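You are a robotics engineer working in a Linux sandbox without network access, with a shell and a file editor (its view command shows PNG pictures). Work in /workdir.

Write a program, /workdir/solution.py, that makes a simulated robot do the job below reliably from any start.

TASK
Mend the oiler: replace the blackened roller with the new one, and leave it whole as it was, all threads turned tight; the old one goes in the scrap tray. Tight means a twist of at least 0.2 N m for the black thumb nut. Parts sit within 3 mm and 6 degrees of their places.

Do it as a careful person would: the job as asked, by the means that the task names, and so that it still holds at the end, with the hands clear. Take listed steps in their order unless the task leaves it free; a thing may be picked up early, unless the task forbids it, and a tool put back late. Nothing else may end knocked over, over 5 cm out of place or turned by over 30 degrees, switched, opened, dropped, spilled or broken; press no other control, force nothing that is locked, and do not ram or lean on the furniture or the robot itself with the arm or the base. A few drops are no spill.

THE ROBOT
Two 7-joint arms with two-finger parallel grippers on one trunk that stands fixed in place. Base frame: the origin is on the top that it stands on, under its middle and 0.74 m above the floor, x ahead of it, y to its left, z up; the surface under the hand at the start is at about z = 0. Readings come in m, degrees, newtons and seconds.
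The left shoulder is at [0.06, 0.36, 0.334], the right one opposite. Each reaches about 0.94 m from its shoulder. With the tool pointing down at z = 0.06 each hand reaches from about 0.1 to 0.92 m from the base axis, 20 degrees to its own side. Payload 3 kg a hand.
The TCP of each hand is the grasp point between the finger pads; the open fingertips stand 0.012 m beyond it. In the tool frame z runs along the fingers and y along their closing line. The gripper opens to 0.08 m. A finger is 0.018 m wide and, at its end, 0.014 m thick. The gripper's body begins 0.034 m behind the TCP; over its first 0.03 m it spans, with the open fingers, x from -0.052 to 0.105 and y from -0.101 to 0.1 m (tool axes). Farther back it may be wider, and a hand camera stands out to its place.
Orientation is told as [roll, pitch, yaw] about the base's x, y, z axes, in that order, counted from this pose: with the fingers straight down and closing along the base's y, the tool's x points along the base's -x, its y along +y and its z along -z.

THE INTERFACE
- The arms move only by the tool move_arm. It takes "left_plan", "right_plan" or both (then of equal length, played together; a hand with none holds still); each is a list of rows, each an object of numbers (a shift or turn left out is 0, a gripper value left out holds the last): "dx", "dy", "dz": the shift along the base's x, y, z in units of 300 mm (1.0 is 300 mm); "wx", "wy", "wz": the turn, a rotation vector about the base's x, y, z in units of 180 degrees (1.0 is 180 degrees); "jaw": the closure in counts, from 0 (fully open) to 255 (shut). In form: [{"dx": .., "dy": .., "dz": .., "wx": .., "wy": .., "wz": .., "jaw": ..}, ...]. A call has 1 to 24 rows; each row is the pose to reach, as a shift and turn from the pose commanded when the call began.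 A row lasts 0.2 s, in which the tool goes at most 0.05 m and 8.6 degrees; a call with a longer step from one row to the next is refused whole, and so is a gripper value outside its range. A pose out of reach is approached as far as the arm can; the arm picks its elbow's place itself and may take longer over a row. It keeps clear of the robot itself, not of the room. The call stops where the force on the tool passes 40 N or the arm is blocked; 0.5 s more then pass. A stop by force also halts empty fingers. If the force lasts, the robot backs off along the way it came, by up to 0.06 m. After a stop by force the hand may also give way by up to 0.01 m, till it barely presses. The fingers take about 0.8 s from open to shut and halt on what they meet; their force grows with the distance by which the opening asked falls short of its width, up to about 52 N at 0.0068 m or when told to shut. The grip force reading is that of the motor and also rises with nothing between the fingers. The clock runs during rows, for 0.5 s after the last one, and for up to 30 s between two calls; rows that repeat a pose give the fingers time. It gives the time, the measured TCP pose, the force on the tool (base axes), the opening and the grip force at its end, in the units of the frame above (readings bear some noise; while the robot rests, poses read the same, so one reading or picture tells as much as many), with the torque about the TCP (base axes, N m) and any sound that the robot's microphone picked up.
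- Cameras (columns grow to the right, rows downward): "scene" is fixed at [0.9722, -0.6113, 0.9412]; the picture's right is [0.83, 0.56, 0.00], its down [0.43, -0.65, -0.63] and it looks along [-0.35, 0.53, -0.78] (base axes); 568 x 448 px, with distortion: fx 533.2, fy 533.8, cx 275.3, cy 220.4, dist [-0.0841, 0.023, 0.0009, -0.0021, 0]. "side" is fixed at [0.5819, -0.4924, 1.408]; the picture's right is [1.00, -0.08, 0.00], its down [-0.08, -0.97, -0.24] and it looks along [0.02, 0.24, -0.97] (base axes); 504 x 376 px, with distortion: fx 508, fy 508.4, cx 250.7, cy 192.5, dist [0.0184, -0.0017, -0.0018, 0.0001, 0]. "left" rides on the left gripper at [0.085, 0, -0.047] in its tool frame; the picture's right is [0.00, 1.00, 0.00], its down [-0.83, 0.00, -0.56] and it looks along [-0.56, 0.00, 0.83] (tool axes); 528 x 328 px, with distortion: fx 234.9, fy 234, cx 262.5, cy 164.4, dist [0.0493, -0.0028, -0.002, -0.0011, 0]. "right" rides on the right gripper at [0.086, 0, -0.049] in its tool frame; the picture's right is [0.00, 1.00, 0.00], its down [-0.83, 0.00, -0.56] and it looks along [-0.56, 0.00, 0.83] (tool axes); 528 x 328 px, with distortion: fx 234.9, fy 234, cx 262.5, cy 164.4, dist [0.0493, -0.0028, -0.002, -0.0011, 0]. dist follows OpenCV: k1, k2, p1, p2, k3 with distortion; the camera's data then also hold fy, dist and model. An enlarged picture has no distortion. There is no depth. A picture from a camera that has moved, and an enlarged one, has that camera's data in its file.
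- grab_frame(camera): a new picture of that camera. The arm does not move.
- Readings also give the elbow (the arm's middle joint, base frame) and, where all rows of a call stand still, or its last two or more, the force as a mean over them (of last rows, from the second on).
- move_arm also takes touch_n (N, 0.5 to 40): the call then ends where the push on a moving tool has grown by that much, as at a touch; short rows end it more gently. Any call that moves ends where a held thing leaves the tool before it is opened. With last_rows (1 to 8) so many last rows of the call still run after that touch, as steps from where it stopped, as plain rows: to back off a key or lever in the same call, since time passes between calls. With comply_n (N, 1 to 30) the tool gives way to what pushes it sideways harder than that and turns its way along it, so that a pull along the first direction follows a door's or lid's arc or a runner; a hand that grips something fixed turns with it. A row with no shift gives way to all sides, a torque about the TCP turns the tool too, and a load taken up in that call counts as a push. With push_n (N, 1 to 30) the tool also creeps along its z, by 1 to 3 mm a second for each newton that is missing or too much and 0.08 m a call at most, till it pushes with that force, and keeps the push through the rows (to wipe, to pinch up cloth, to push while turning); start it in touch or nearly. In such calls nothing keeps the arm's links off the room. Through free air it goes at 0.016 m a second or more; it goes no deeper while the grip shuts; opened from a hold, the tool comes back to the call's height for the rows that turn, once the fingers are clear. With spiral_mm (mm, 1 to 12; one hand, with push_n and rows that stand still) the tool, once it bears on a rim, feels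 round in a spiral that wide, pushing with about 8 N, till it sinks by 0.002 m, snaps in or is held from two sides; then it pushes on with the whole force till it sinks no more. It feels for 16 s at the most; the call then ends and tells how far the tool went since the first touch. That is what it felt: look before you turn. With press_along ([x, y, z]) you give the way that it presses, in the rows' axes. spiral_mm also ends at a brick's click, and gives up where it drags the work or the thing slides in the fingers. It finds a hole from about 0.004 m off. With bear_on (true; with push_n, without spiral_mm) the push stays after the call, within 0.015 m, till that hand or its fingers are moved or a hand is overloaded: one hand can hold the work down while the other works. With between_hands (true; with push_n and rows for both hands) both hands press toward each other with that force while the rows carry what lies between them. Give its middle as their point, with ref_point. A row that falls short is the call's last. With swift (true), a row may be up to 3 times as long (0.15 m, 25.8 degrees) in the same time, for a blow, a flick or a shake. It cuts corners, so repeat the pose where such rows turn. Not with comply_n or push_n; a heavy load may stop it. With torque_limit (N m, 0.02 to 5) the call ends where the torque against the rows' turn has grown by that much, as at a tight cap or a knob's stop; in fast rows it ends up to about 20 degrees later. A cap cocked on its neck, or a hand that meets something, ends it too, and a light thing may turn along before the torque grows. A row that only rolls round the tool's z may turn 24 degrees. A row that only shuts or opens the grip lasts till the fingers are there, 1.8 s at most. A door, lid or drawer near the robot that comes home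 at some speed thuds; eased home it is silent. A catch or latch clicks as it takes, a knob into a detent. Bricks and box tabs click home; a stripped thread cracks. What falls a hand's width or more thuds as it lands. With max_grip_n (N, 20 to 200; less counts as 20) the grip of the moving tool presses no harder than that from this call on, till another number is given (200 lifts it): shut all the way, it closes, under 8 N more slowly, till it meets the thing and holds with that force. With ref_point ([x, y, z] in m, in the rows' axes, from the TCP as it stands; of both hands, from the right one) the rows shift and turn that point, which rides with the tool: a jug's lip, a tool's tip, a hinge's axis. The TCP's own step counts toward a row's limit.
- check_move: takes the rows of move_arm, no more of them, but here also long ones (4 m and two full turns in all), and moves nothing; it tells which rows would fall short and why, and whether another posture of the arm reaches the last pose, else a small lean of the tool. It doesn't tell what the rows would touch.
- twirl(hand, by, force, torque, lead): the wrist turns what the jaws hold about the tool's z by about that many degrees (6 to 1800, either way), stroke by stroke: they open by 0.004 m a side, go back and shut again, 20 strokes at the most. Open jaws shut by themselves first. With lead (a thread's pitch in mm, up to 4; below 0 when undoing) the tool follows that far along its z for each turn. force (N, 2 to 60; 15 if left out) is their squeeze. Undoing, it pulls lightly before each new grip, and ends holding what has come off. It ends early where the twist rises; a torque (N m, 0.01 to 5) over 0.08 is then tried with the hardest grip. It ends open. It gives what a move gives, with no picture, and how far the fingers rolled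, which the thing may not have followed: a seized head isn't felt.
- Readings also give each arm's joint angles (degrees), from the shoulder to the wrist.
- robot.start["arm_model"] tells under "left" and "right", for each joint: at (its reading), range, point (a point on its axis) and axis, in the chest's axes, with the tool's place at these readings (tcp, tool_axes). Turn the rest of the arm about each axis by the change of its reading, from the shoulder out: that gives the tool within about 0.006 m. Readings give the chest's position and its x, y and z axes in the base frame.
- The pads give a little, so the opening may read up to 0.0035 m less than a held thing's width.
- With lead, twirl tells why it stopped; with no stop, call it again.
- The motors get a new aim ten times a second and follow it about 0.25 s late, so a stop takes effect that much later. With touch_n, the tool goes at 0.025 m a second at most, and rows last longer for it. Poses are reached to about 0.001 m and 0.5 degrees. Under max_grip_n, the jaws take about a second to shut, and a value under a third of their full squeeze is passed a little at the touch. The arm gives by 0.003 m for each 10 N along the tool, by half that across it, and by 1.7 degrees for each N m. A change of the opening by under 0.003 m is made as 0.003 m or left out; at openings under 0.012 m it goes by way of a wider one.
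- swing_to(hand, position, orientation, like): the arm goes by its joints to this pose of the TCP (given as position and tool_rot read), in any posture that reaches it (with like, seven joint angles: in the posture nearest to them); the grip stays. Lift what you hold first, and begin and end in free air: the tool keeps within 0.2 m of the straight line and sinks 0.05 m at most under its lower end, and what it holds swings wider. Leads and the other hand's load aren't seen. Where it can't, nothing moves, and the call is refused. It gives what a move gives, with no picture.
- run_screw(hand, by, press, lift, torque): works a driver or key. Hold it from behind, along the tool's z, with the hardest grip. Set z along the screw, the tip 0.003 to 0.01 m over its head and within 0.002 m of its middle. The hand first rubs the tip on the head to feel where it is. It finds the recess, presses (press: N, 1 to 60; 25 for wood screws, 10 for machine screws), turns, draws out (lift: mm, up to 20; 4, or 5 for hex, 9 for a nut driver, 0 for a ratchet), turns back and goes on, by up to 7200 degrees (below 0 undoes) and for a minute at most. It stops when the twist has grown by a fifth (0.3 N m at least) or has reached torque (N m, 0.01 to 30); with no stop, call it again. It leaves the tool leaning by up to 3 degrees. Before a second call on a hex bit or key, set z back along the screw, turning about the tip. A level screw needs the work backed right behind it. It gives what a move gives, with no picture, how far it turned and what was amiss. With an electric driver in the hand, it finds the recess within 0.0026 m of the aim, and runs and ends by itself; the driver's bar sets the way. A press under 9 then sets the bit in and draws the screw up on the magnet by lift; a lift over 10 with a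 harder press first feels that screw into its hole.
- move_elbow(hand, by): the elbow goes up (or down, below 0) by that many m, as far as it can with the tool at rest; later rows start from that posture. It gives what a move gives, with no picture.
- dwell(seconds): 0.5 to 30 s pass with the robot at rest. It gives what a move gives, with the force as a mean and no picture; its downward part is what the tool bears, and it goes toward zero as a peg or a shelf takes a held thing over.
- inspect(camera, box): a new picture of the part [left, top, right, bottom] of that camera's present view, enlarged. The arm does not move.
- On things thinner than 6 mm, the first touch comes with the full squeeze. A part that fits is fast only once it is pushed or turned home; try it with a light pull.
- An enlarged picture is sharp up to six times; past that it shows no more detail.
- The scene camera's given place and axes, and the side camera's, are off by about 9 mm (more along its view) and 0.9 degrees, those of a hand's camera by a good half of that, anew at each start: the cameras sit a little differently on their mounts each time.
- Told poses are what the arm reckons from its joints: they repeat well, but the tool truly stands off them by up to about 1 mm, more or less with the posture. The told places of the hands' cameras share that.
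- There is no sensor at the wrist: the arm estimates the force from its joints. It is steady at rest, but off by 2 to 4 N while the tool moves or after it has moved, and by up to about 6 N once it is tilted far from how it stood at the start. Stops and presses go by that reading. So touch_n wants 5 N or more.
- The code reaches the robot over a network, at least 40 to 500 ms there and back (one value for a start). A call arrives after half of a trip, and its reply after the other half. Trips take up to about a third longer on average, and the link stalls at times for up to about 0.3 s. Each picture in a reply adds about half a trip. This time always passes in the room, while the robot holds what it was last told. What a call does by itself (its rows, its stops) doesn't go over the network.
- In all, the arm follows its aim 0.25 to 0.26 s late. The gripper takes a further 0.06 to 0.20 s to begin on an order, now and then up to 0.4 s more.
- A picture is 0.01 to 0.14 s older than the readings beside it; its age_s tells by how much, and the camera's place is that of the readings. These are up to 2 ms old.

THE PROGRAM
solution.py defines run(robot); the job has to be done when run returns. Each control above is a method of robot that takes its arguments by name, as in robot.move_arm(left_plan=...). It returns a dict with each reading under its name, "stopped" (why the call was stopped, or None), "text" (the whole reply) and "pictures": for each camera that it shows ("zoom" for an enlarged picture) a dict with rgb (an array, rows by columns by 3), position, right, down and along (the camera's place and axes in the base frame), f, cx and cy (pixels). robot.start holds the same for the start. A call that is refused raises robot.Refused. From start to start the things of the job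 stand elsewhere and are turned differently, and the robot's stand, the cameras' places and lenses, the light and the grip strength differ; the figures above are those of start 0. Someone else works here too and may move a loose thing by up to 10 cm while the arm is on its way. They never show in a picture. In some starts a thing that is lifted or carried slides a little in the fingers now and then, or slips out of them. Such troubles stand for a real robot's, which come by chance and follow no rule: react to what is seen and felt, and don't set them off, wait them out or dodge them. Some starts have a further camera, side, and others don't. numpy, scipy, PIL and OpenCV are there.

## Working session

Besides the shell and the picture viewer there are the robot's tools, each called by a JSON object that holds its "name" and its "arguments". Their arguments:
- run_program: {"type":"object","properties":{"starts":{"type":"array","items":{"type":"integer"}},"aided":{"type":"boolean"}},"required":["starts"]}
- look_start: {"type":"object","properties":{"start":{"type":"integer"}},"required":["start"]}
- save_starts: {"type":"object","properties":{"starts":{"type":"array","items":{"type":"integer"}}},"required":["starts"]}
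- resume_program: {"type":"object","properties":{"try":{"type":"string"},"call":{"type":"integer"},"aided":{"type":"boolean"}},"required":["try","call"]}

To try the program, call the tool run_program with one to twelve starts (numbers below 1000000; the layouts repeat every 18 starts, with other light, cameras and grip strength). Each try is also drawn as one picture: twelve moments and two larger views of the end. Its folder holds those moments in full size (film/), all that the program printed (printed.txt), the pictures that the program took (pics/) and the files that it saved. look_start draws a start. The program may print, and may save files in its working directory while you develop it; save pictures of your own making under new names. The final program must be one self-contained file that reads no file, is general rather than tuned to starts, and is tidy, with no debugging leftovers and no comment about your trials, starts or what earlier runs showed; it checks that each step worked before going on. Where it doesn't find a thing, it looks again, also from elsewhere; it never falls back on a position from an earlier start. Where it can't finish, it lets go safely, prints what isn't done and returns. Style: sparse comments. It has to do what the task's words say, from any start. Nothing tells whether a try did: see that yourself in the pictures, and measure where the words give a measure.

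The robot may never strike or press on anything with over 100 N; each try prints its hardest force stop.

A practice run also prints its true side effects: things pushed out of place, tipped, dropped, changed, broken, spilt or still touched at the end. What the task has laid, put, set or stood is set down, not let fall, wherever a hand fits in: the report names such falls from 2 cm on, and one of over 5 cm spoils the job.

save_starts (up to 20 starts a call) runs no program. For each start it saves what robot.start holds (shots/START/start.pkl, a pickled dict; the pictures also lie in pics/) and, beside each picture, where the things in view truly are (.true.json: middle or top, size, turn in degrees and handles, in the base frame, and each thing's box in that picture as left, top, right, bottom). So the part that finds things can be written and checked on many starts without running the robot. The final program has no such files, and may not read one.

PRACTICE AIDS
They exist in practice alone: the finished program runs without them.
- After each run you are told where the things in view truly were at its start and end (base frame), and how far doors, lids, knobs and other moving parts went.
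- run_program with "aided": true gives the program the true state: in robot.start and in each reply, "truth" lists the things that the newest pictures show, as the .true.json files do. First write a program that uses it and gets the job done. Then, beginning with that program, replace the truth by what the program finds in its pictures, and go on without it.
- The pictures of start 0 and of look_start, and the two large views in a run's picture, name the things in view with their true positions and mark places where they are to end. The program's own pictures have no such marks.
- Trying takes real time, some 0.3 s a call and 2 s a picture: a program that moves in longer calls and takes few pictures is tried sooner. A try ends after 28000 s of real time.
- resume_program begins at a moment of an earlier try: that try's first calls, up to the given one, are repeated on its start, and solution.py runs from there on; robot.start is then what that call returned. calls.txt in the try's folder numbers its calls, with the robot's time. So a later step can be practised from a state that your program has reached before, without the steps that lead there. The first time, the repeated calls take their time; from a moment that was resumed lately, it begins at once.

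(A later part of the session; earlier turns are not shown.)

View /tmp/a.png

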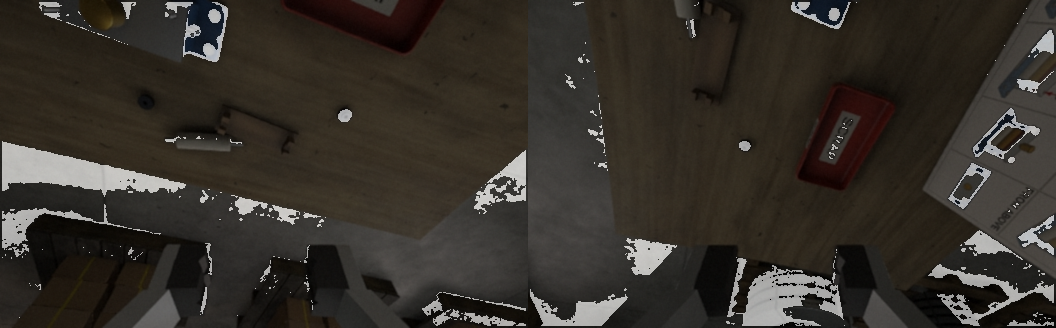

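```bash
cd /workdir && ls src dev && wc -l src/*.py && cat src/f_job.py
```

```text
dev:
audit.py
cal.pkl
cases.py
collect_body.py
data.py
drops.py
ed.py
fk.py
hook.py
inject.py
inject2.py
inject3.py
lib0.py
mont.py
mp.py
r308.py
r80.py
rs.py
show.py
st.py
sum.sh
t_all.py
t_bend.py
t_cal.py
t_col.py
t_cov.py
t_dims.py
t_dims2.py
t_ex.py
t_find.py
t_held.py
t_lay.py
t_loc.py
t_loop.py
t_map.py
t_map2.py
t_park.py
t_sh.py
t_sh2.py
t_six.py
t_soot.py
t_tight.py
t_twist.py
t_x.py
v.py
vis.py
x_drops.py

src:
a_core.py
b_parts.py
c_view.py
d_table.py
e_arm.py
e_grips.py
f_job.py
  149 src/a_core.py
  121 src/b_parts.py
  246 src/c_view.py
   53 src/d_table.py
  181 src/e_arm.py
   64 src/e_grips.py
  663 src/f_job.py
 1477 total


# ---------------------------------------------------------------- what is known of the bench

class Bench:
    """The things of the job, where they are, and the looking that keeps this up to date."""

    def __init__(self, robot):
        self.robot = robot
        self.arms = {side: Arm(robot, side) for side in ('left', 'right')}
        self.arm = self.oiler = self.table = self.wood = None
        self.mount = np.eye(4)
        self.snags = []                        # poses of the hand that have been tried in vain
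        self.held, self.hold = None, None      # the part in the hand, and its pose in the hand's frame
        self.tipped = False                    # the wick has been tipped where it lies
        self.old, self.new = roller('blackened roller', SOOT), roller('new roller', WHITE)
        self.upper, self.wick, self.bridge = roller('yellow roller', YELLOW), wick_bar(), bridge()
        self.nuts = [thumb_nut('first'), thumb_nut('second')]
        self.tray = Part('scrap tray', RED, TRAY, (0.099, 0.054), 0.024)
        self.parts = [self.old, self.new, self.upper, self.wick, self.bridge, *self.nuts, self.tray]

    def things(self, *but):
        """The shapes and poses of what is known to stand about."""
        return [(FRAME, self.oiler)] + [(p.shape, p.pose) for p in self.parts if p.pose is not None and p not in but]

    def surfaces(self, but=None):
        """Points on what is known to stand about."""
        return np.vstack([apply(self.oiler, PLATE), *(wires(*thing) for thing in self.things(but))])

    def obstacles(self, centre, radius, known=None, but=None):
        """The tops of all that stands near a place; the oiler and the known part count by their shapes alone."""
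        tops = self.table.tops()
        for shape, pose in [(BASE, self.oiler)] + ([(known.shape, known.pose)] if known else []):
            into = inverse(flattened(pose))
            outline, points = corners(shape, into @ pose)[:, :2], apply(into, tops)[:, :2]
            tops = tops[((points < outline.min(0) - 0.017) | (points > outline.max(0) + 0.017)).any(1)]
        tops = np.vstack([tops, self.surfaces(but)])
        return tops[norm(tops[:, :2] - centre[:2], axis=1) < radius]

    def travel(self, goal, height=CARRY):
        """Brings the hand over a goal, high enough for it and its load, and higher past anything tall."""
        arm = self.arm
        load = corners(self.held.shape, self.hold) if self.held else np.zeros((1, 3))
        hang = max(pose[2, 3] - min(underside(pose), apply(pose, load)[:, 2].min()) for pose in arm.path(goal))
        top = max(corners(*thing)[:, 2].max() for thing in self.things())
        goal = at_height(goal, max(height, top + hang + 0.008))
        arm.rise(goal[2, 3])
        gaps = self.table.distance_to_tall([pose[:3, 3] for pose in arm.path(goal)])
        if gaps.min() < min(0.14, gaps[0], gaps[-1]) - 0.01 and goal[2, 3] < HIGH:
            arm.rise(HIGH)
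            arm.go(at_height(goal, HIGH))
        arm.go(goal)

    def look(self):
        arm = self.arm
        view = View(self.robot.grab_frame(camera=arm.side)['pictures'][arm.side], self.mount, self.wood)
        return view.without(fingers(arm.opening), arm.pose)

    def circle(self, centre, height):
        """Four views of a place, from all round."""
        arm, views = self.arm, []
        outward = centre - arm.shoulder[:2]
        place = arm.shoulder[:2] + outward * np.clip(norm(outward), 0.36, 0.72) / norm(outward)
        if self.table.distance_to_tall([place])[0] < 0.13:
            height = max(height, 0.3)
        for twist in sorted((-135, -45, 45, 135), reverse=bool(arm.twist(arm.pose) > 0)):
            self.travel(arm.twisted(place, twist), height)
            views.append(self.look())
        return views

    def unknown(self, view, wanted=None):
        """The view without the things whose places are known, save the one that is wanted."""
        for shape, pose in self.things(wanted):
            view = view.without(shape, pose, 5)
        return view.without(self.held.shape, self.arm.pose @ self.hold, 21) if self.held else view

    def use_arm(self, side):
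        if self.arm is not self.arms[side]:
            idle = self.arms['left' if side == 'right' else 'right']
            idle.rise(HIGH + 0.05)
            idle.go(frame((0.38, 0.5 * idle.sign, 0.45)))
            self.arm = self.arms[side]
            self.arm.grip(0.08)
        self.arm.rise(HIGH)

    def find_oiler(self):
        scan = [(x, y) for x in (0.6, 0.4) for y in (-0.15, 0.15, -0.4, 0.4)]
        for place in [*blue_places(self.robot.start['pictures'].values())][:3] + scan:
            for _ in range(2):
                self.use_arm('left' if place[1] > 0 else 'right')
                self.arm.go(self.arm.twisted((*place, HIGH), -45))
                views = [self.look()]
                pose, support = best_of(
                    fit(views, WHOLE, at_height(guess, 0), spread_of((0.015, 0.015, 0.012), (0, 0, 6)))
                    for guess, _ in patches(views, STEEL, (0.07, 0.028), [0.1], place, 0.2, 3))
                if support < 0.55:
                    break
                place = pose[:2, 3]
                if place[1] * self.arm.sign > -0.03:
                    return flattened(pose)
        raise Mishap('the oiler was not found')

    def survey(self):
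        """Looks at the oiler from all round, which gives its pose and the true place of the hand's camera."""
        rough, views, guesses = self.find_oiler(), [], []
        for twist, ahead, aside, height in ((-135, 0.02, 0.05, HIGH), (-45, 0.02, -0.05, HIGH), (45, 0.02, 0.05, HIGH),
                                            (135, 0.02, -0.05, HIGH), (135, 0, 0.03, 0.21), (45, 0.02, -0.03, 0.21),
                                            (-45, 0, 0.03, 0.21), (-135, 0.02, -0.03, 0.21)):
            self.arm.go(self.arm.twisted((*rough[:2, 3], height), twist) @ frame((-ahead, aside)))
            view = self.look()
            guess, support = fit([view], WHOLE, rough, spread_of((0.018, 0.018, 0.012), (0, 0, 3)), 5)
            if support > 0.55:
                views.append(view)
                guesses.append(guess)
        if len(views) < 4:
            raise Mishap('the oiler was not seen clearly')
        oiler, mount, support = calibrate(views, WHOLE, guesses)
        if support < 0.55:
            raise Mishap('the views of the oiler do not agree')
        self.oiler, self.mount, self.wood = oiler, mount, np.median([view.wood for view in views], 0)
        places = [(0, 0, z) for z in (0.015, 0.015, 0.045, 0.075, POST_TOP)] + [(*stud, 0.1) for stud in STUDS]
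        for part, place in zip(self.parts, places):
            part.seat = oiler @ frame(place)
            part.pose = None if part is self.new else part.seat
        self.table = Table(oiler[:2, 3])
        missing = [part for part in (self.tray, self.new) if not self.recognise(part, views[:4], oiler[:2, 3], 0.5)]
        for view in views[:4]:
            self.table.update(self.unknown(view), overview=True)
        for part in missing:
            self.locate(part)
        return True

    def recognise(self, part, views, centre, radius):
        """Takes the best sighting of a part on the table as its pose, if it is good enough."""
        pose, quality = best_of(seen for view in views for seen in find(self.unknown(view, part), part, centre, radius))
        if quality < (0.56 if part is self.tray else 0.66):
            return False
        part.pose = flattened(pose)
        return True

    def confirm(self, part, view, enough):
        """Measures a part anew where it is thought to stand; false if it should be seen there but is not."""
        view = view.behind(self.things(part, self.tray))
        if view.sees(wires(part.shape, part.pose)).mean() < 0.4:
            return True
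        spread = spread_of((0.004, 0.004, 0), (0, 0, 0 if part in self.nuts else 2))
        pose, support = fit([view], part.shape, part.pose, spread)
        if support > enough:
            part.pose = pose
        return support > enough

    def apart(self, part, views):
        """The views without the other things that have the part's colour."""
        for other in self.parts:
            if other is not part and other.colour is part.colour and other.pose is not None:
                points = corners(other.shape)
                hull = box(*zip(points.min(0), points.max(0)))
                views = [view.without([hull], other.pose, 7) for view in views]
        return views

    def examine(self, part, centre, final=False):
        """Measures from close by how a part lies near a place, if it does; once more if it lies well off that place."""
        things = self.things(part, self.tray)
        views = [view.behind(things) for view in self.apart(part, self.circle(centre, 0.21))]
        guesses = [] if part.pose is None else [part.pose]
        for place, _ in patches(views, part.colour, part.patch, np.arange(0.005, 0.135, 0.005), centre, 0.14, 2):
            guesses += likely_poses(views, part, place)
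        pose, support = identify(views, part, guesses + [part.seat] * (part not in self.nuts), things)
        if support < part.proof:
            return False
        part.place(pose)
        for view in views:
            self.table.update(self.unknown(view))
        return final or norm(pose[:2, 3] - centre) < 0.07 or self.examine(part, pose[:2, 3], final=True)

    def locate(self, part):
        """Looks for a part however it lies: where it was last, then from high up all round."""
        centres = [self.oiler[:2, 3] + (x, y * self.arm.sign) for x, y in ((0, 0), (0.15, 0.25), (-0.2, 0.25), (-0.2, -0.2))]
        if part.pose is not None:
            if part is not self.tray and self.examine(part, part.pose[:2, 3]):
                return
            centres.insert(0, part.pose[:2, 3])
        for centre in centres:
            views = self.circle(centre, HIGH)
            if part is self.tray:
                found = self.recognise(part, views, centre, 0.4)
            else:
                heights = np.arange(0.01, 0.135, 0.01)
                spots = patches(self.apart(part, views), part.colour, part.patch, heights, centre, 0.35, 3)
                found = any(self.examine(part, place[:2, 3]) for place, _ in spots if place[0, 3] > 0.2)
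            if found:
                return
        raise Failure(f'the {part.name} was not found')

    def check_hold(self):
        """Measures how the held part sits in the fingers."""
        part, hand, views = self.held, self.arm.pose, [self.look()]
        shape = [Solid(apply(self.hold, solid.corners)) for solid in part.shape]
        turn = (1, 5, 8) if part is self.bridge else 0 if part in self.nuts and tilt_of(self.hold) < 3 else (0, 6, 1)
        for pitches, enough in (([0], 0.5), (range(-50, 51, 10), 0.6)):
            pose, support = best_of(fit(views, shape, hand @ turned(pitch=pitch), spread_of((0.007, 0.001, 0.007), turn), 5)
                                    for pitch in pitches)
            if support > enough:
                self.hold = inverse(hand) @ pose @ self.hold
                return


# ---------------------------------------------------------------- where to grip and where to lay things

class Planner(Bench):
    def margin(self, hand, opening, tops):
        """The room that hand and wrist have at a pose, or how well that pose and the way to it are in reach, if less."""
        above = backed(hand, 0.06)
        slack = min(self.arm.slack(hand), self.arm.slack(at_height(above, max(above[2, 3], CARRY))) + 0.005)
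        wrist = norm(apply(self.oiler, PEAKS) - self.arm.wrist(hand), axis=1).min() - 0.075 - 0.002 * tilt_of(hand)
        return min(slack, wrist, clearance(hand, opening, tops)) if slack > 0 else slack - 0.02

    def snag_cost(self, hand):
        marks = ((0, 0.03, 0), (0, -0.03, 0), (0, 0, 0.05))
        return sum(0.03 * np.exp(-(norm(apply(hand, marks) - apply(snag, marks), axis=1).mean() / 0.025) ** 2)
                   for snag in self.snags)

    def best_goal(self, part, hold, goals, tops):
        """The hand's pose that brings a part held like this to one of the goals with most room, and that room."""
        hands = [goal @ inverse(hold) for goal in goals]
        steepest = STEEPEST if part is self.old else 6
        margins = [self.margin(hand, part.opening, tops) if tilt_of(hand) < steepest else -0.05 for hand in hands]
        best = np.argmax([min(margin, 0.006) - 1e-5 * k for k, margin in enumerate(margins)])
        return hands[best], margins[best]

    def goals(self, part):
        """Where a part may end, best first, and what stands round there."""
        if part is self.old:
            goals = [self.tray.pose @ frame((x, 0, TRAY_FLOOR), yaw) for x in (0, -0.01, 0.01) for yaw in (0, 180)]
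            return goals, self.obstacles(self.tray.pose[:2, 3], 0.2, self.tray)
        goals = [part.seat @ frame(yaw=yaw) for yaw in ((0, 180) if part is self.new else (0,))]
        return goals, wires(FRAME, self.oiler)

    def aim(self, part):
        """The hand's pose that brings the held part to its goal, or None if that takes another grip."""
        if part in self.nuts:
            hand = self.arm.twisted(part.seat[:3, 3], 135) @ frame(-self.hold[:3, 3])
            return lifted(hand, THREAD) if tilt_of(self.hold) < 3 else None
        hand, margin = self.best_goal(part, self.hold, *self.goals(part))
        return hand if margin > 0.001 else None

    def plan_grasp(self, part, for_good):
        tops = self.obstacles(part.pose[:2, 3], 0.17, part)
        goals = self.goals(part) if for_good and part not in self.nuts else None
        best, best_merit = None, -np.inf
        for grasp, cost in grasps(part):
            if best_merit > 0.06 - cost:
                break
            hand = part.pose @ grasp
            here = self.margin(hand, part.opening, tops)
            there = self.best_goal(part, inverse(grasp), *goals)[1] if goals and here > -0.01 else 0.006 * (not goals)
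            merit = 10 * min(here, 0.003) + np.clip(here, 0, 0.006) + 0.018 * (there > 0.002) + np.clip(there, -0.02, 0.006)
            merit -= cost + self.snag_cost(hand) + abs(self.arm.twist(hand) - self.arm.twist(self.arm.pose)) / 2e5
            if merit > best_merit:
< truncated lines 326-394 >
...f(self.oiler) + np.arange(0, 360, 45)), *(yaw_of(part.pose) + np.arange(0, 360, 90))]
        shifts = [np.zeros(3)] + [frame(yaw=yaw)[:3, 0] * length for yaw in yaws for length in (0.05, 0.075, 0.1)]
        contacts = np.array([(anything.query((own + shift)[:, :2])[0] < 0.003).sum() for shift in shifts])
        room = [max(self.margin(frame(shift) @ hand, part.opening, tops) for hand in hands) for shift in shifts]
        merit = np.minimum(room, 0.02) - 0.02 * norm(shifts, axis=1)
        return [shifts[k] for k in np.argsort(-merit) if merit[k] > merit[0] + 0.003 and contacts[k] <= contacts[0]]

    def plan_shove(self, part):
        """The pose from which the shut fingers best push a part into the open, and the shift; None if there is none."""
        middle, own = apply(part.pose, (0, 0, part.middle)), wires(part.shape, part.pose)
        anything, firm = self.obstacles(middle, 0.3, part, part), self.firm_obstacles(part)

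        def start_of(style, shift):
            aside, height, lean, yaw = style
            way = frame((*middle[:2], own[:, 2].min()), np.degrees(np.arctan2(shift[1], shift[0])))
            backs = apply(inverse(way), own)[:, 0].min() - np.arange(0.014, 0.3, 0.005)
            hands = (backed(way @ frame((back, aside, height), yaw) @ turned(pitch=lean), 0.012) for back in backs)
            return next(hand for hand in hands if clearance(hand, 0, own) > 0.004)

        def cost(style, shift):
            start = start_of(style, shift)
            hands = [frame(share * shift) @ start for share in np.linspace(0, 1, 6)]
            room = min(0.004, underside(start), *(self.margin(hand, 0, firm) for hand in hands))
            spare = min(0.004, *(clearance(hand, 0, anything) for hand in hands[::2])) if room > -0.006 else -0.02
            return self.snag_cost(start) - room - 0.2 * spare + 0.05 * abs(style[0]) + abs(style[2]) / 1e5

        best, least = None, 0.007
        for shift in self.shifts(part, anything):
            found = differential_evolution(cost, ((-0.012, 0.012), (0.004, 0.01), (-32, 45), (-45, 360)), (shift,),
                                           strategy='rand1bin', popsize=8, maxiter=25, seed=0, polish=False)
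            if found.fun < least - 0.001:
                best, least = (start_of(found.x, shift), shift), found.fun
            if least < -0.003:
                break
        return best

    def plan_tipping(self, part):
        """The pose from which to roll a part off its side; None unless it lies so, untried and with room."""
        for hand in [] if self.tipped else tipping(part):
            stroke = [frame(-length * part.pose[:2, 2]) @ hand for length in (0, 0.021, 0.042)]
            if min(self.margin(pose, 0, self.firm_obstacles(part)) for pose in stroke) > 0.003:
                return hand
        return None


# ---------------------------------------------------------------- the job

class Job(Planner):
    def approach(self, part, for_good):
        """Brings the hand over a part, looking at it on the way; gives the grasp."""
        grasp = self.plan_grasp(part, for_good)
        if part.on_table:
            self.travel(backed(part.pose @ grasp, 0.06))
            view = self.look()
            if self.confirm(part, view, 0.6):
                self.table.update(self.unknown(view))
            else:
                self.locate(part)
            grasp = self.plan_grasp(part, for_good)
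        return grasp

    def hover(self, hand, opening, part):
        """Brings the fingers close over a pose at a part, but clear of all; gives the gap."""
        tops = self.obstacles(hand[:2, 3], 0.17, part)
        gap = next((gap for gap in np.arange(0.04, 0.14, 0.01) if clearance(backed(hand, gap), opening, tops) > 0.015), 0.14)
        self.travel(backed(hand, gap))
        self.arm.grip(opening)
        self.arm.go(backed(hand, gap))
        return gap

    def descend(self, hand, gap):
        arm = self.arm
        if not (arm.settle(backed(hand, gap)) and arm.lower(hand[2, 3], up=hand[:3, 2])):
            self.snags.append(hand)
            arm.go(backed(hand, gap))
            raise Mishap('the fingers did not get all the way down')

    def shove(self, part, hand, shift):
        arm = self.arm
        gap = self.hover(hand, 0, part)
        self.descend(hand, gap)
        self.snags.append(hand)
        arm.play([arm.row(shift * share) for share in np.linspace(0.05, 1, 20)], touch_n=12)
        part.pose = frame(arm.pose[:2, 3] - hand[:2, 3]) @ part.pose
        arm.go(backed(frame(-0.008 * shift / norm(shift)) @ arm.pose, 0.003))
        arm.go(backed(arm.pose, gap))

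    def tip_over(self, part, hand):
        """Brings the fingertips against the wick and sweeps them up in an arc, as a level push would only slide it."""
        self.tipped = True
        self.descend(hand, self.hover(hand, 0, part))
        slopes = np.radians(np.r_[[0] * 5, np.linspace(65, 0, 11), [0] * 3])
        steps = 0.002 * np.c_[np.outer(np.cos(slopes), -part.pose[:2, 2]), np.sin(slopes)]
        self.arm.play([self.arm.row(shift) for shift in steps.cumsum(0)], touch_n=12)

    def take(self, part, for_good):
        arm = self.arm
        grasp = self.approach(part, for_good)
        if (hand := self.plan_tipping(part)) is not None:
            self.tip_over(part, hand)
            raise Mishap(f'the {part.name} first had to be rolled off its side')
        low = corners(part.shape, part.pose)[:, 2].min() < 0.012
        if low and self.cramped(part, part.pose @ grasp) and (push := self.plan_shove(part)):
            self.shove(part, *push)
            raise Mishap(f'the {part.name} first had to be pushed into the open')
        gap = self.hover(part.pose @ grasp, part.opening, part)
        if part.on_table and not self.confirm(part, self.look(), 0.45):
            raise Mishap(f'the {part.name} is no longer seen in its place')
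        self.descend(part.pose @ grasp, gap)
        arm.grip(0)
        if not part.width - (0.004 if tilt_of(grasp) < STEEPEST else 0.014) < arm.opening < part.width + 0.003:
            self.snags.append(part.pose @ grasp)
            raise Mishap(f'the fingers missed the {part.name}')
        hand, hold = arm.pose, inverse(arm.pose) @ part.pose
        self.lift(part, frame((0, -apply(hold, (0, 0, part.middle))[1])) @ hold)
        if for_good and self.aim(part) is None:
            self.snags.append(hand)

    def unscrew(self, nut):
        arm = self.arm
        hand = lifted(arm.twisted(nut.seat[:3, 3], -135), nut.grasp)
        self.reach_round(hand)
        for stroke in range(14):
            arm.spin(0, 270, LEAD)
            if abs(arm.opening - nut.width) > 0.003:
                raise Mishap(f'the fingers missed the {nut.name}')
            if stroke >= 7:
                before = arm.height
                arm.play([arm.row((0, 0, 0.003))] * 2)
                if arm.height > before + 0.0015:
                    return self.lift(nut, frame((0, 0, -nut.grasp)))
                arm.play([arm.row((0, 0, -0.003))])
            arm.spin(LOOSE, -270)
        raise Failure(f'the {nut.name} does not come off')

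    def reach_round(self, hand):
        """Brings the open fingers down round a nut on its stud."""
        self.travel(hand)
        self.arm.grip(LOOSE + 0.002)
        self.arm.settle(lifted(hand, 0.03))
        if not self.arm.lower(hand[2, 3]):
            raise Mishap('the hand met something on its way to the stud')

    def lift(self, part, hold):
        self.held, self.hold, self.tipped, part.pose = part, hold, False, None
        self.arm.load = self.arm.opening
        self.arm.rise()

    def pick(self, part, for_good):
        if part in self.nuts and part.seated:
            self.unscrew(part)
        elif self.held is not part:
            self.take(part, for_good)

    def let_go(self):
        arm, part = self.arm, self.held
        part.pose, self.held, arm.load = arm.pose @ self.hold, None, None
        arm.grip(part.width + 0.009)
        arm.rise()

    def set_down(self, hand):
        arm, over = self.arm, lifted(hand, 0.045)
        arm.go(over)
        if arm.near(over, 0.008):
            arm.lower(hand[2, 3], 0.002)
        if not arm.near(hand, 0.011):
            self.snags.append(hand)
            raise Mishap(f'the {self.held.name} could not be set down there')
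        self.let_go()

    def park(self, part):
        hand = self.free_spot(part)
        self.travel(hand)
        self.check_hold()
        self.set_down(flattened(hand) @ laying(part, self.hold)[0])
        if tilt_of(part.pose) < 4:
            part.pose = flattened(part.pose)
        else:
            part.lost = True

    def scrap(self, part):
        arm, tray = self.arm, self.tray
        stands = [arm.twisted((*tray.pose[:2, 3], 0.22), twist) @ frame((-0.02, aside))
                  for twist in range(-135, 136, 15) for aside in (-0.15, 0.15)]
        tops = self.obstacles(tray.pose[:2, 3], 0.4)
        self.travel(max(stands, key=lambda stand: min(self.margin(stand, part.opening, tops), 0.04)
                        - 0.1 * norm(stand[:2, 3] - self.oiler[:2, 3])), 0.22)
        if not self.recognise(tray, [self.look()], tray.pose[:2, 3], 0.25):
            self.locate(tray)
        if (hand := self.aim(part)) is not None:
            self.travel(hand)
            self.check_hold()
        if (hand := self.aim(part)) is not None:
            self.set_down(hand)
            pose, support = fit([self.look()], part.shape, part.pose, spread_of((0.008, 0.008, 0.002), (0, 0, 5)))
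            part.pose, part.lost = (pose, False) if support > 0.65 else (part.pose, True)

    def insert(self, part):
        """Lowers the held part into its slots or onto its studs."""
        arm, studs = self.arm, part is self.bridge or part in self.nuts
        entry = (STUD_TOP if studs else POST_TOP) + 0.008 - part.seat[2, 3] - THREAD * (part in self.nuts)
        hand = self.aim(part)
        self.travel(hand)
        arm.go(lifted(hand, entry))
        self.check_hold()
        if (hand := self.aim(part)) is None:
            return
        arm.settle(lifted(hand, entry))
        home = arm.lower(hand[2, 3], 0.002)
        if not home and studs:
            arm.feel_in()
            home = arm.lower(hand[2, 3], 0.002)
        if not home:
            raise Mishap(f'the {part.name} did not go in')
        self.let_go()
        part.pose = part.seat
        part.lost = self.seat_offset(part) is None

    def seat_offset(self, part):
        """How high over its seat a part is seen, or None if it is not seen there."""
        view = self.look() if part.seat[2, 3] >= POST_TOP else self.look().without(POSTS, self.oiler)
        spread = spread_of((0.001, 0.001, 0.008), 0) if part in self.nuts else spread_of(0.003, (0, 2, 2))
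        pose, support = fit([view], part.shape, part.seat, spread)
        return pose[2, 3] - part.seat[2, 3] if support > 0.52 else None

    def tighten(self, nut):
        """Runs a nut down its stud with a light grip, and turns on with a hard one until the fingers slip."""
        arm = self.arm
        over = lifted(arm.twisted(nut.seat[:3, 3], 135), nut.grasp)
        self.travel(over)
        offset = self.seat_offset(nut)
        if offset is None:
            nut.lost = True
            return False
        strokes = round(THREAD / LEAD) if offset > 0.0025 else 2
        self.reach_round(lifted(over, strokes * LEAD))
        for _ in range(strokes):
            arm.spin(nut.width - 0.002, -270, -LEAD)
            arm.spin(LOOSE, 270)
        arm.spin(nut.width - 0.002, -270)
        arm.spin(LOOSE, 200)
        idle = arm.resistance(LOOSE).mean()
        twist = arm.resistance(0)[-3:].mean() - idle        # the fingers stick and slip; the nut takes the peaks
        arm.grip(LOOSE)
        arm.rise()
        offset = self.seat_offset(nut)
        return twist > TIGHT and (offset is None or offset < 0.0025)

    def take_off(self, part):
        if part.on_table:
            return True
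        self.pick(part, False)
        self.park(part)

    def throw_out(self, part):
        if part.pose is not None and (np.abs(apply(inverse(self.tray.pose) @ part.pose, [
                (x, 0, 0.015) for x in (-0.072, 0.072)])) < (0.097, 0.052, 0.027)).all():
            return True
        self.pick(part, True)
        (self.park if self.aim(part) is None else self.scrap)(part)

    def put_in(self, part):
        if part.seated:
            return True
        self.pick(part, True)
        (self.park if self.aim(part) is None else self.insert)(part)

    def fasten(self, nut):
        return self.put_in(nut) and self.tighten(nut)

    def recover(self, part):
        if self.held and self.arm.slipped:
            part.pose, self.held, self.arm.load = self.arm.pose @ self.hold, None, None
        if not self.held:
            part.lost = not (part in self.nuts and part.seated)
            self.arm.grip(part.opening)
        self.arm.rise()

    def persist(self, step, part):
        """Repeats a step until it finds its work done."""
        troubled = False
        for _ in range(24):
            try:
                if troubled:
                    self.recover(part)
                    troubled = False
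                if part.lost:
                    self.locate(part)
                if step(part):
                    return
            except Mishap as mishap:
                print(f'Trying again: {mishap}')
                troubled = True
        raise Failure(f'too many tries with the {part.name}')

    def steps(self):
        stack = [self.upper, self.wick, self.bridge]
        return ([('take off', self.take_off, part) for part in self.nuts + stack[::-1]]
                + [('scrap', self.throw_out, self.old)]
                + [('put in', self.put_in, part) for part in [self.new] + stack]
                + [('fasten', self.fasten, nut) for nut in self.nuts[::-1]])

    def prepare(self):
        for _ in range(3):
            try:
                return self.survey()
            except Mishap as mishap:
                print(f'Trying again: {mishap}')
        raise Failure('the oiler could not be measured')

    def withdraw(self):
        """Lays down what is still in the hand, and takes the hand away."""
        arm = self.arm
        if self.held:
            with suppress(Mishap, Failure):
                self.park(self.held)
        if self.held:
            with suppress(Mishap):
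                arm.lower(0.015)
        arm.load = None
        with suppress(Mishap):
            arm.grip(max(arm.opening, 0.042))
            arm.rise(0.3)


def run(robot):
    job = Job(robot)
    steps = job.steps()
    try:
        job.prepare()
        while steps:
            job.persist(*steps[0][1:])
            del steps[0]
    except Exception as failure:
        print(f'Stopped, as {failure}. Not done:', ', '.join(f'{verb} the {part.name}' for verb, _, part in steps))
    job.withdraw()
```

```bash
cd /workdir && cat src/c_view.py && cat dev/r308.py
```

```text
# ---------------------------------------------------------------- pictures

class View:
    """A picture with its camera; the mount is the correction of the camera's told place."""

    def __init__(self, picture, mount=np.eye(4), wood=None):
        self.rgb = np.asarray(picture['rgb'], np.float32)
        self.smooth = cv2.GaussianBlur(self.rgb, (0, 0), 0.7)
        self.told = frame(picture['position'])
        self.told[:3, :3] = np.array([picture['right'], picture['down'], picture['along']]).T
        self.mount = mount
        self.focal = np.array([picture['f'], picture.get('fy', picture['f'])])
        self.centre = np.array([picture['cx'], picture['cy']])
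        self.dist = picture.get('dist', np.zeros(5))
        self.usable = np.zeros(self.rgb.shape[:2], np.uint8)
        self.usable[2:-2, 2:-2] = 1
        self.screens = []
        red, green, blue = np.moveaxis(np.log(self.smooth + 4), 2, 0)
        tint = np.dstack([red - green, blue - green, green])
        self.wood = np.median(tint[(red - blue > 0.17) & (red - blue < 0.7)], 0) if wood is None else wood
        self.tint = tint - self.wood
        wooden = self.coloured(SHEEN)[..., None]
        nearby = cv2.blur(np.dstack([self.tint * wooden, wooden]), (71, 71))
        self.tint -= np.maximum(nearby[..., :3] / (nearby[..., 3:] + 0.03), -0.25)

    @property
    def pose(self):
        return self.told @ self.mount

    def project(self, points, nudge=np.eye(4)):
        local = apply(inverse(self.pose @ nudge), points)
        x, y = np.moveaxis(local[..., :2] / np.maximum(local[..., 2:], 1e-3), -1, 0).clip(-3, 3)
        k1, k2, p1, p2 = self.dist[:4]
        r = x * x + y * y
        gain = 1 + k1 * r.clip(0, 2) + k2 * r.clip(0, 2) ** 2
        bent = np.stack([x * gain + 2 * p1 * x * y + p2 * (r + 2 * x * x),
                         y * gain + 2 * p2 * x * y + p1 * (r + 2 * y * y)], -1)
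        return bent * self.focal + self.centre

    def coloured(self, colour):
        return ((self.tint > colour[0]) & (self.tint < colour[1])).all(2).astype(np.float32)

    def without(self, shape, pose, margin=1):
        """This view with whatever the shape covers left out."""
        view = copy(self)
        view.usable = self.usable.copy()
        for solid in shape:
            outline = cv2.convexHull(self.project(apply(pose, solid.corners)).astype(np.int32))
            cv2.fillConvexPoly(view.usable, outline, 0)
            cv2.polylines(view.usable, [outline], True, 0, margin)
        return view

    def behind(self, things):
        """This view with the knowledge that these things, each a shape and a pose, hide what is behind them."""
        view = copy(self)
        view.screens = [(solid, inverse(pose)) for shape, pose in things for solid in shape]
        return view

    @staticmethod
    def sample(image, pixels, how=cv2.INTER_LINEAR):
        return cv2.remap(image, pixels.astype(np.float32), None, how)

    def shows(self, pixels):
        return self.sample(self.usable, pixels, cv2.INTER_NEAREST) > 0

    def sees(self, points):
        seen = self.shows(self.project(points)[None])[0]
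        for solid, into in self.screens:
            seen &= ~solid.hides(apply(into, points), apply(into, self.pose[:3, 3]))
        return seen


class Probe:
    """The contrast of pictures across the edges of a shape, within some pixels of where they should be."""

    def __init__(self, views, shape, pose, reach, stride=1):
        self.steps = np.arange(-reach - 1, reach + 1.1, 0.5)
        self.lines, contrast = [], []
        for view in views:
            points, tangents = contour(shape, apply(inverse(pose), view.pose[:3, 3]), stride)
            keep = view.sees(apply(pose, points))
            keep[0] = True
            pixels = view.project(apply(pose, points[keep]))
            along = view.project(apply(pose, (points + 1e-4 * tangents)[keep])) - pixels
            along /= norm(along, axis=1)[:, None] + 1e-12
            across = along[:, ::-1] * [1, -1]
            line = pixels[:, None] + self.steps[:, None] * across[:, None]
            colour = sum(view.sample(view.smooth, line + k * along[:, None]) for k in (-1.5, 0, 1.5)) / 3
            slope = norm(np.gradient(colour, 0.5, axis=1), axis=2) * 100 / (colour.mean(2) + 40)
            contrast.append(slope * view.shows(line))
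            self.lines.append((view, points[keep], pixels, across))
        self.contrast = np.vstack(contrast)

    def shift(self, pose, nudge=np.eye(4)):
        return np.hstack([((view.project(apply(pose, points), nudge) - pixels) * across).sum(1)
                          for view, points, pixels, across in self.lines])

    def peaks(self):
        """Offset and weight of the best edge along each search line."""
        c = self.contrast
        left, middle, right = c[:, :-2], c[:, 1:-1], c[:, 2:]
        steps = self.steps[1:-1]
        merit = ((middle > left) & (middle >= right)) * middle / (middle + 8) * np.exp(-(steps / steps[-1]) ** 2)
        rows, best = np.arange(len(c)), merit.argmax(1)
        left, middle, right = left[rows, best], middle[rows, best], right[rows, best]
        offset = steps[best] + (0.25 * (left - right) / np.minimum(left - 2 * middle + right, -1e-6)).clip(-0.25, 0.25)
        return offset, (merit.max(1) > 0) * middle ** 2 / (middle ** 2 + 16)

    def support(self):
        offset, weight = self.peaks()
        return float(np.mean(weight * np.exp(-offset ** 2 / 2))) if len(offset) >= 12 else 0.0


def derivative(function, spread):
    return np.array([function(step) - function(-step) for step in np.diag(spread) * 0.01]).T * 50


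def solve(residual, weight, spread, scale):
    """Robust least squares; spread is the expected size of each unknown."""
    slope, start = derivative(residual, spread), residual(np.zeros(len(spread)))
    step = np.zeros(len(spread))
    for _ in range(8):
        trust = weight / (1 + ((start + slope @ step) / scale) ** 2)
        step = -np.linalg.solve(slope.T @ (slope * trust[:, None]) + np.eye(len(step)), slope.T @ (trust * start))
    return step * spread


def spread_of(shift, turn):
    return np.r_[np.broadcast_to(shift, 3), np.radians(np.broadcast_to(turn, 3))]


def search(views, shape, pose, spread, count):
    """Distinct poses within the spread at which the shape's edges meet the most contrast."""
    draws = np.random.default_rng(0).uniform(-1, 1, (2500, 6))
    probe = Probe(views, shape, pose, 40, len(views))
    slope = derivative(lambda step: probe.shift(pose @ motion(step)), spread)
    blur = max(1.0, 0.08 * np.median(norm(slope, axis=1)))
    merit = cv2.GaussianBlur(probe.contrast / (probe.contrast + 8), (0, 1), 2 * blur)
    shifts = draws @ slope.T
    cells = (2 * (shifts - probe.steps[0])).round().astype(int).clip(0, len(probe.steps) - 1)
    merit = merit[np.arange(len(merit)), cells].mean(1)
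    for _ in range(count):
        best = merit.argmax()
        merit[np.abs(shifts - shifts[best]).mean(1) < 1.5 * blur] = 0
        yield pose @ motion(draws[best] * spread)


def refine(views, shape, pose, spread, stride=1):
    pose = next(search(views, shape, pose, spread * 0.3, 1))
    for reach in (4, 2.5, 2):
        probe = Probe(views, shape, pose, reach, stride)
        offset, weight = probe.peaks()
        pose = pose @ motion(solve(lambda step: probe.shift(pose @ motion(step)) - offset, weight, spread, reach / 4))
    return pose, Probe(views, shape, pose, 2, stride).support()


def best_of(sightings):
    return max(sightings, key=lambda sighting: sighting[1], default=(None, 0))


def fit(views, shape, guess, spread, tries=3):
    """The pose of a shape near a guess, and the share of its edges that the pictures bear out."""
    starts = [guess, *search(views, shape, guess, spread, tries)]
    return best_of(refine(views, shape, start, spread) for start in starts)


def patches(views, colour, patch, heights, centre, radius, count):
    """Places near the centre where a patch of that colour and size stands out, each with its score."""
    cell = max(0.002, radius / 160)
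    steps = np.arange(-radius, radius, cell)
    points = lattice(centre[0] + steps, centre[1] + steps, [0]).reshape(len(steps), -1, 3)
    size = int((np.hypot(*patch[:2]) + 0.016) / cell)
    around = lattice(*[np.arange(-size, size + 1) * cell] * 2, [0]).reshape(2 * size + 1, -1, 3)
    kernels = {}
    for yaw in np.arange(0, 180, 7.5) if patch[0] > patch[1] else [0]:
        beyond = (np.abs(apply(frame(yaw=-yaw), around)[..., :2]) - patch[:2]).max(2)
        inside, ring = beyond < 0, (beyond > 0.004) & (beyond < 0.014)
        kernels[yaw] = inside / inside.sum() - ring / ring.sum()
    masks = [(2 * view.coloured(colour) - 1) * view.usable for view in views]
    best, where = np.zeros(points.shape[:2]), np.zeros((*points.shape[:2], 2))
    for height in heights:
        match = np.mean([view.sample(mask, view.project(points + (0, 0, height))) for view, mask in zip(views, masks)], 0)
        for yaw, kernel in kernels.items():
            score = cv2.filter2D(match, -1, kernel, borderType=0) / 2
            where[score > best] = height, yaw
            best = np.maximum(best, score)
    for _ in range(count):
        at = np.unravel_index(best.argmax(), best.shape)
        if best[at] < 0.3 / np.sqrt(len(views)):
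            return
        yield frame((*points[at][:2], where[at][0]), where[at][1]), best[at]
        best[norm(points - points[at], axis=2) < 1.5 * patch[0]] = 0


def find(view, part, centre, radius):
    """Sightings of a long part that stands upright on the table, as (pose, quality)."""
    for place, score in patches([view], part.colour, part.patch, [part.middle], centre, radius, 3):
        pose, support = fit([view], part.shape, at_height(place, 0), spread_of((0.008, 0.008, 0.001), (0, 0, 8)), 2)
        yield pose, np.sqrt(support * score)


def likely_poses(views, part, place, count=30):
    """The ways for a fallen part to lie at a patch of its colour that agree best with the colours round it."""
    points = np.vstack([0.8 * solid.samples[::5, :3] + 0.2 * solid.corners.mean(0) for solid in part.shape])
    shifts = np.arange(-0.036, 0.037, 0.006) if part.long else [0]
    poses = np.array([[place @ turned(*angles) @ frame((shift, 0, -part.middle)) for shift in shifts]
                      for angles in lattice(*part.falls)])
    points = np.array([apply(pose, points) for pose in poses.reshape(-1, 4, 4)])
    score = -10.0 * (points[..., 2].min(1) < -0.01)
    for view in views:
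        mask = np.maximum(view.coloured(part.colour), view.coloured(STEEL) * (part.shape is BRIDGE))
        score = score + view.sample(cv2.GaussianBlur(mask, (0, 0), 1.5), view.project(points)).mean(1)
    score = score.reshape(poses.shape[:2])
    return [poses[k, score[k].argmax()] for k in np.argsort(-score.max(1))[:count]]


def identify(views, part, guesses, things):
    """The pose near one of the guesses that the pictures bear out best, in plain view and not inside other things."""
    def credit(pose, support):
        in_view = np.mean([view.sees(wires(part.shape, pose)) for view in views])
        return pose, support * min(2 * in_view, 1) - 60 * max(overlap(corners(part.shape, pose), things) - 0.0015, 0)

    spread = spread_of((0.006, 0.005, 0.006), (15, 10, 10))
    return best_of(credit(*fit(views, part.shape, guess, spread, 1)) for guess in guesses)


def calibrate(views, shape, guesses):
    """Joint fit of a standing shape's pose and the mount of the hand camera that saw it."""
    pose, mount = frame(guesses[0][:2, 3], yaw_of(guesses[0])), views[0].mount
    spread = np.r_[spread_of((0.02, 0.02, 0), (0, 0, 5)), spread_of(0.01, 2)]
    for reach in (2, 3, 3, 2, 2):
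        probes = [Probe([view], shape, guess, reach) for view, guess in zip(views, guesses)]
        offset, weight = np.hstack([probe.peaks() for probe in probes])

        def residual(step):
            moved, nudge = pose @ motion(step[:6]), motion(step[6:])
            return np.hstack([probe.shift(moved, nudge) for probe in probes]) - offset

        step = solve(residual, weight, spread, reach / 3)
        pose, mount = pose @ motion(step[:6]), mount @ motion(step[6:])
        guesses = [pose] * len(views)
        for view in views:
            view.mount = mount
    return pose, mount, np.median([Probe([view], shape, pose, 2).support() for view in views])
import sys,glob,json,time; sys.path.insert(0,'/workdir/dev')
from st import *
RUN='runs/042_start308'
def pic(n):
    f=f'{RUN}/pics/{n:03d}_right.json'; d=json.load(open(f)); d['rgb']=cv2.imread(f[:-4]+'png')[...,::-1]; return d
v0=View(pic(0)); H0=None
def view(n,mount=np.eye(4),wood=None,op=0.036):
    v=View(pic(n),mount,wood); hand=v.told@inverse(CAM); return v.without(fingers(op),hand)
_R=loadrec('runs/041_start220')[0]; CAM=inverse(hand_of(_R['read'],'right'))@View(_R['pic']).told
if __name__=='__main__':
    rough=frame((0.5,-0.145)); V=[view(n,op=0.08) for n in (9,11,14,16,19,21,24,26)]
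    G=[fit([v],WHOLE,rough,spread_of((0.018,0.018,0.012),(0,0,3)),5)[0] for v in V]
    oiler,mount,s=calibrate(V,WHOLE,G); print(fmt(oiler),fmt(mount),s)
    J=state('runs/041_start220','state1'); J.oiler,J.mount,J.wood=oiler,mount,np.median([v.wood for v in V],0); J.snags=[]
    places = [(0, 0, z) for z in (0.015, 0.015, 0.045, 0.075, POST_TOP)] + [(*stud, 0.1) for stud in STUDS]
    for part, place in zip(J.parts, places): part.seat=oiler@frame(place); part.pose=part.seat; part.lost=False
    J.new.pose=frame((0.607,-0.323),15); J.tray.pose=frame((0.765,-0.03)); J.table=Table(oiler[:2,3])
    for v in V[:4]: J.table.update(J.unknown(v),overview=True)
    J.nuts[0].pose=frame((0.501,-0.281)); J.nuts[1].pose=frame((0.68,-0.14,0.15)); J.nuts[1].lost=True
    pickle.dump(dict(d={k:getattr(J,k) for k in ('oiler','wood','mount','snags','hold')},side='right',load=None,held=None,height=J.table.height.astype(np.float16),parts={p.name:(p.pose,p.seat,p.lost) for p in J.parts}),open(RUN+'/stateL80.pkl','wb'))
    part=J.nuts[1]
    for ns,c in (((117,119,121,123),(0.68,-0.14)),((154,156,158,160),(0.5,-0.145)),((192,194,196,198),(0.65,-0.395)),((228,230,232,235),(0.3,-0.395)),((264,266,268,270),(0.3,0.055))):
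        W=J.apart(part,[view(n,mount,J.wood) for n in ns])
        print(ns,[(p[:3,3].round(2).tolist(),round(float(s),2)) for p,s in patches(W,part.colour,part.patch,np.arange(0.01,0.135,0.01),np.array(c),0.35,8)])
    cv2.imwrite('/tmp/a.png',np.hstack([np.dstack([v.coloured(BLACK)*v.usable*255]*3)*0.6+0.4*v.rgb[...,::-1] for v in J.apart(part,[view(n,mount,J.wood) for n in (117,119)])]))
```

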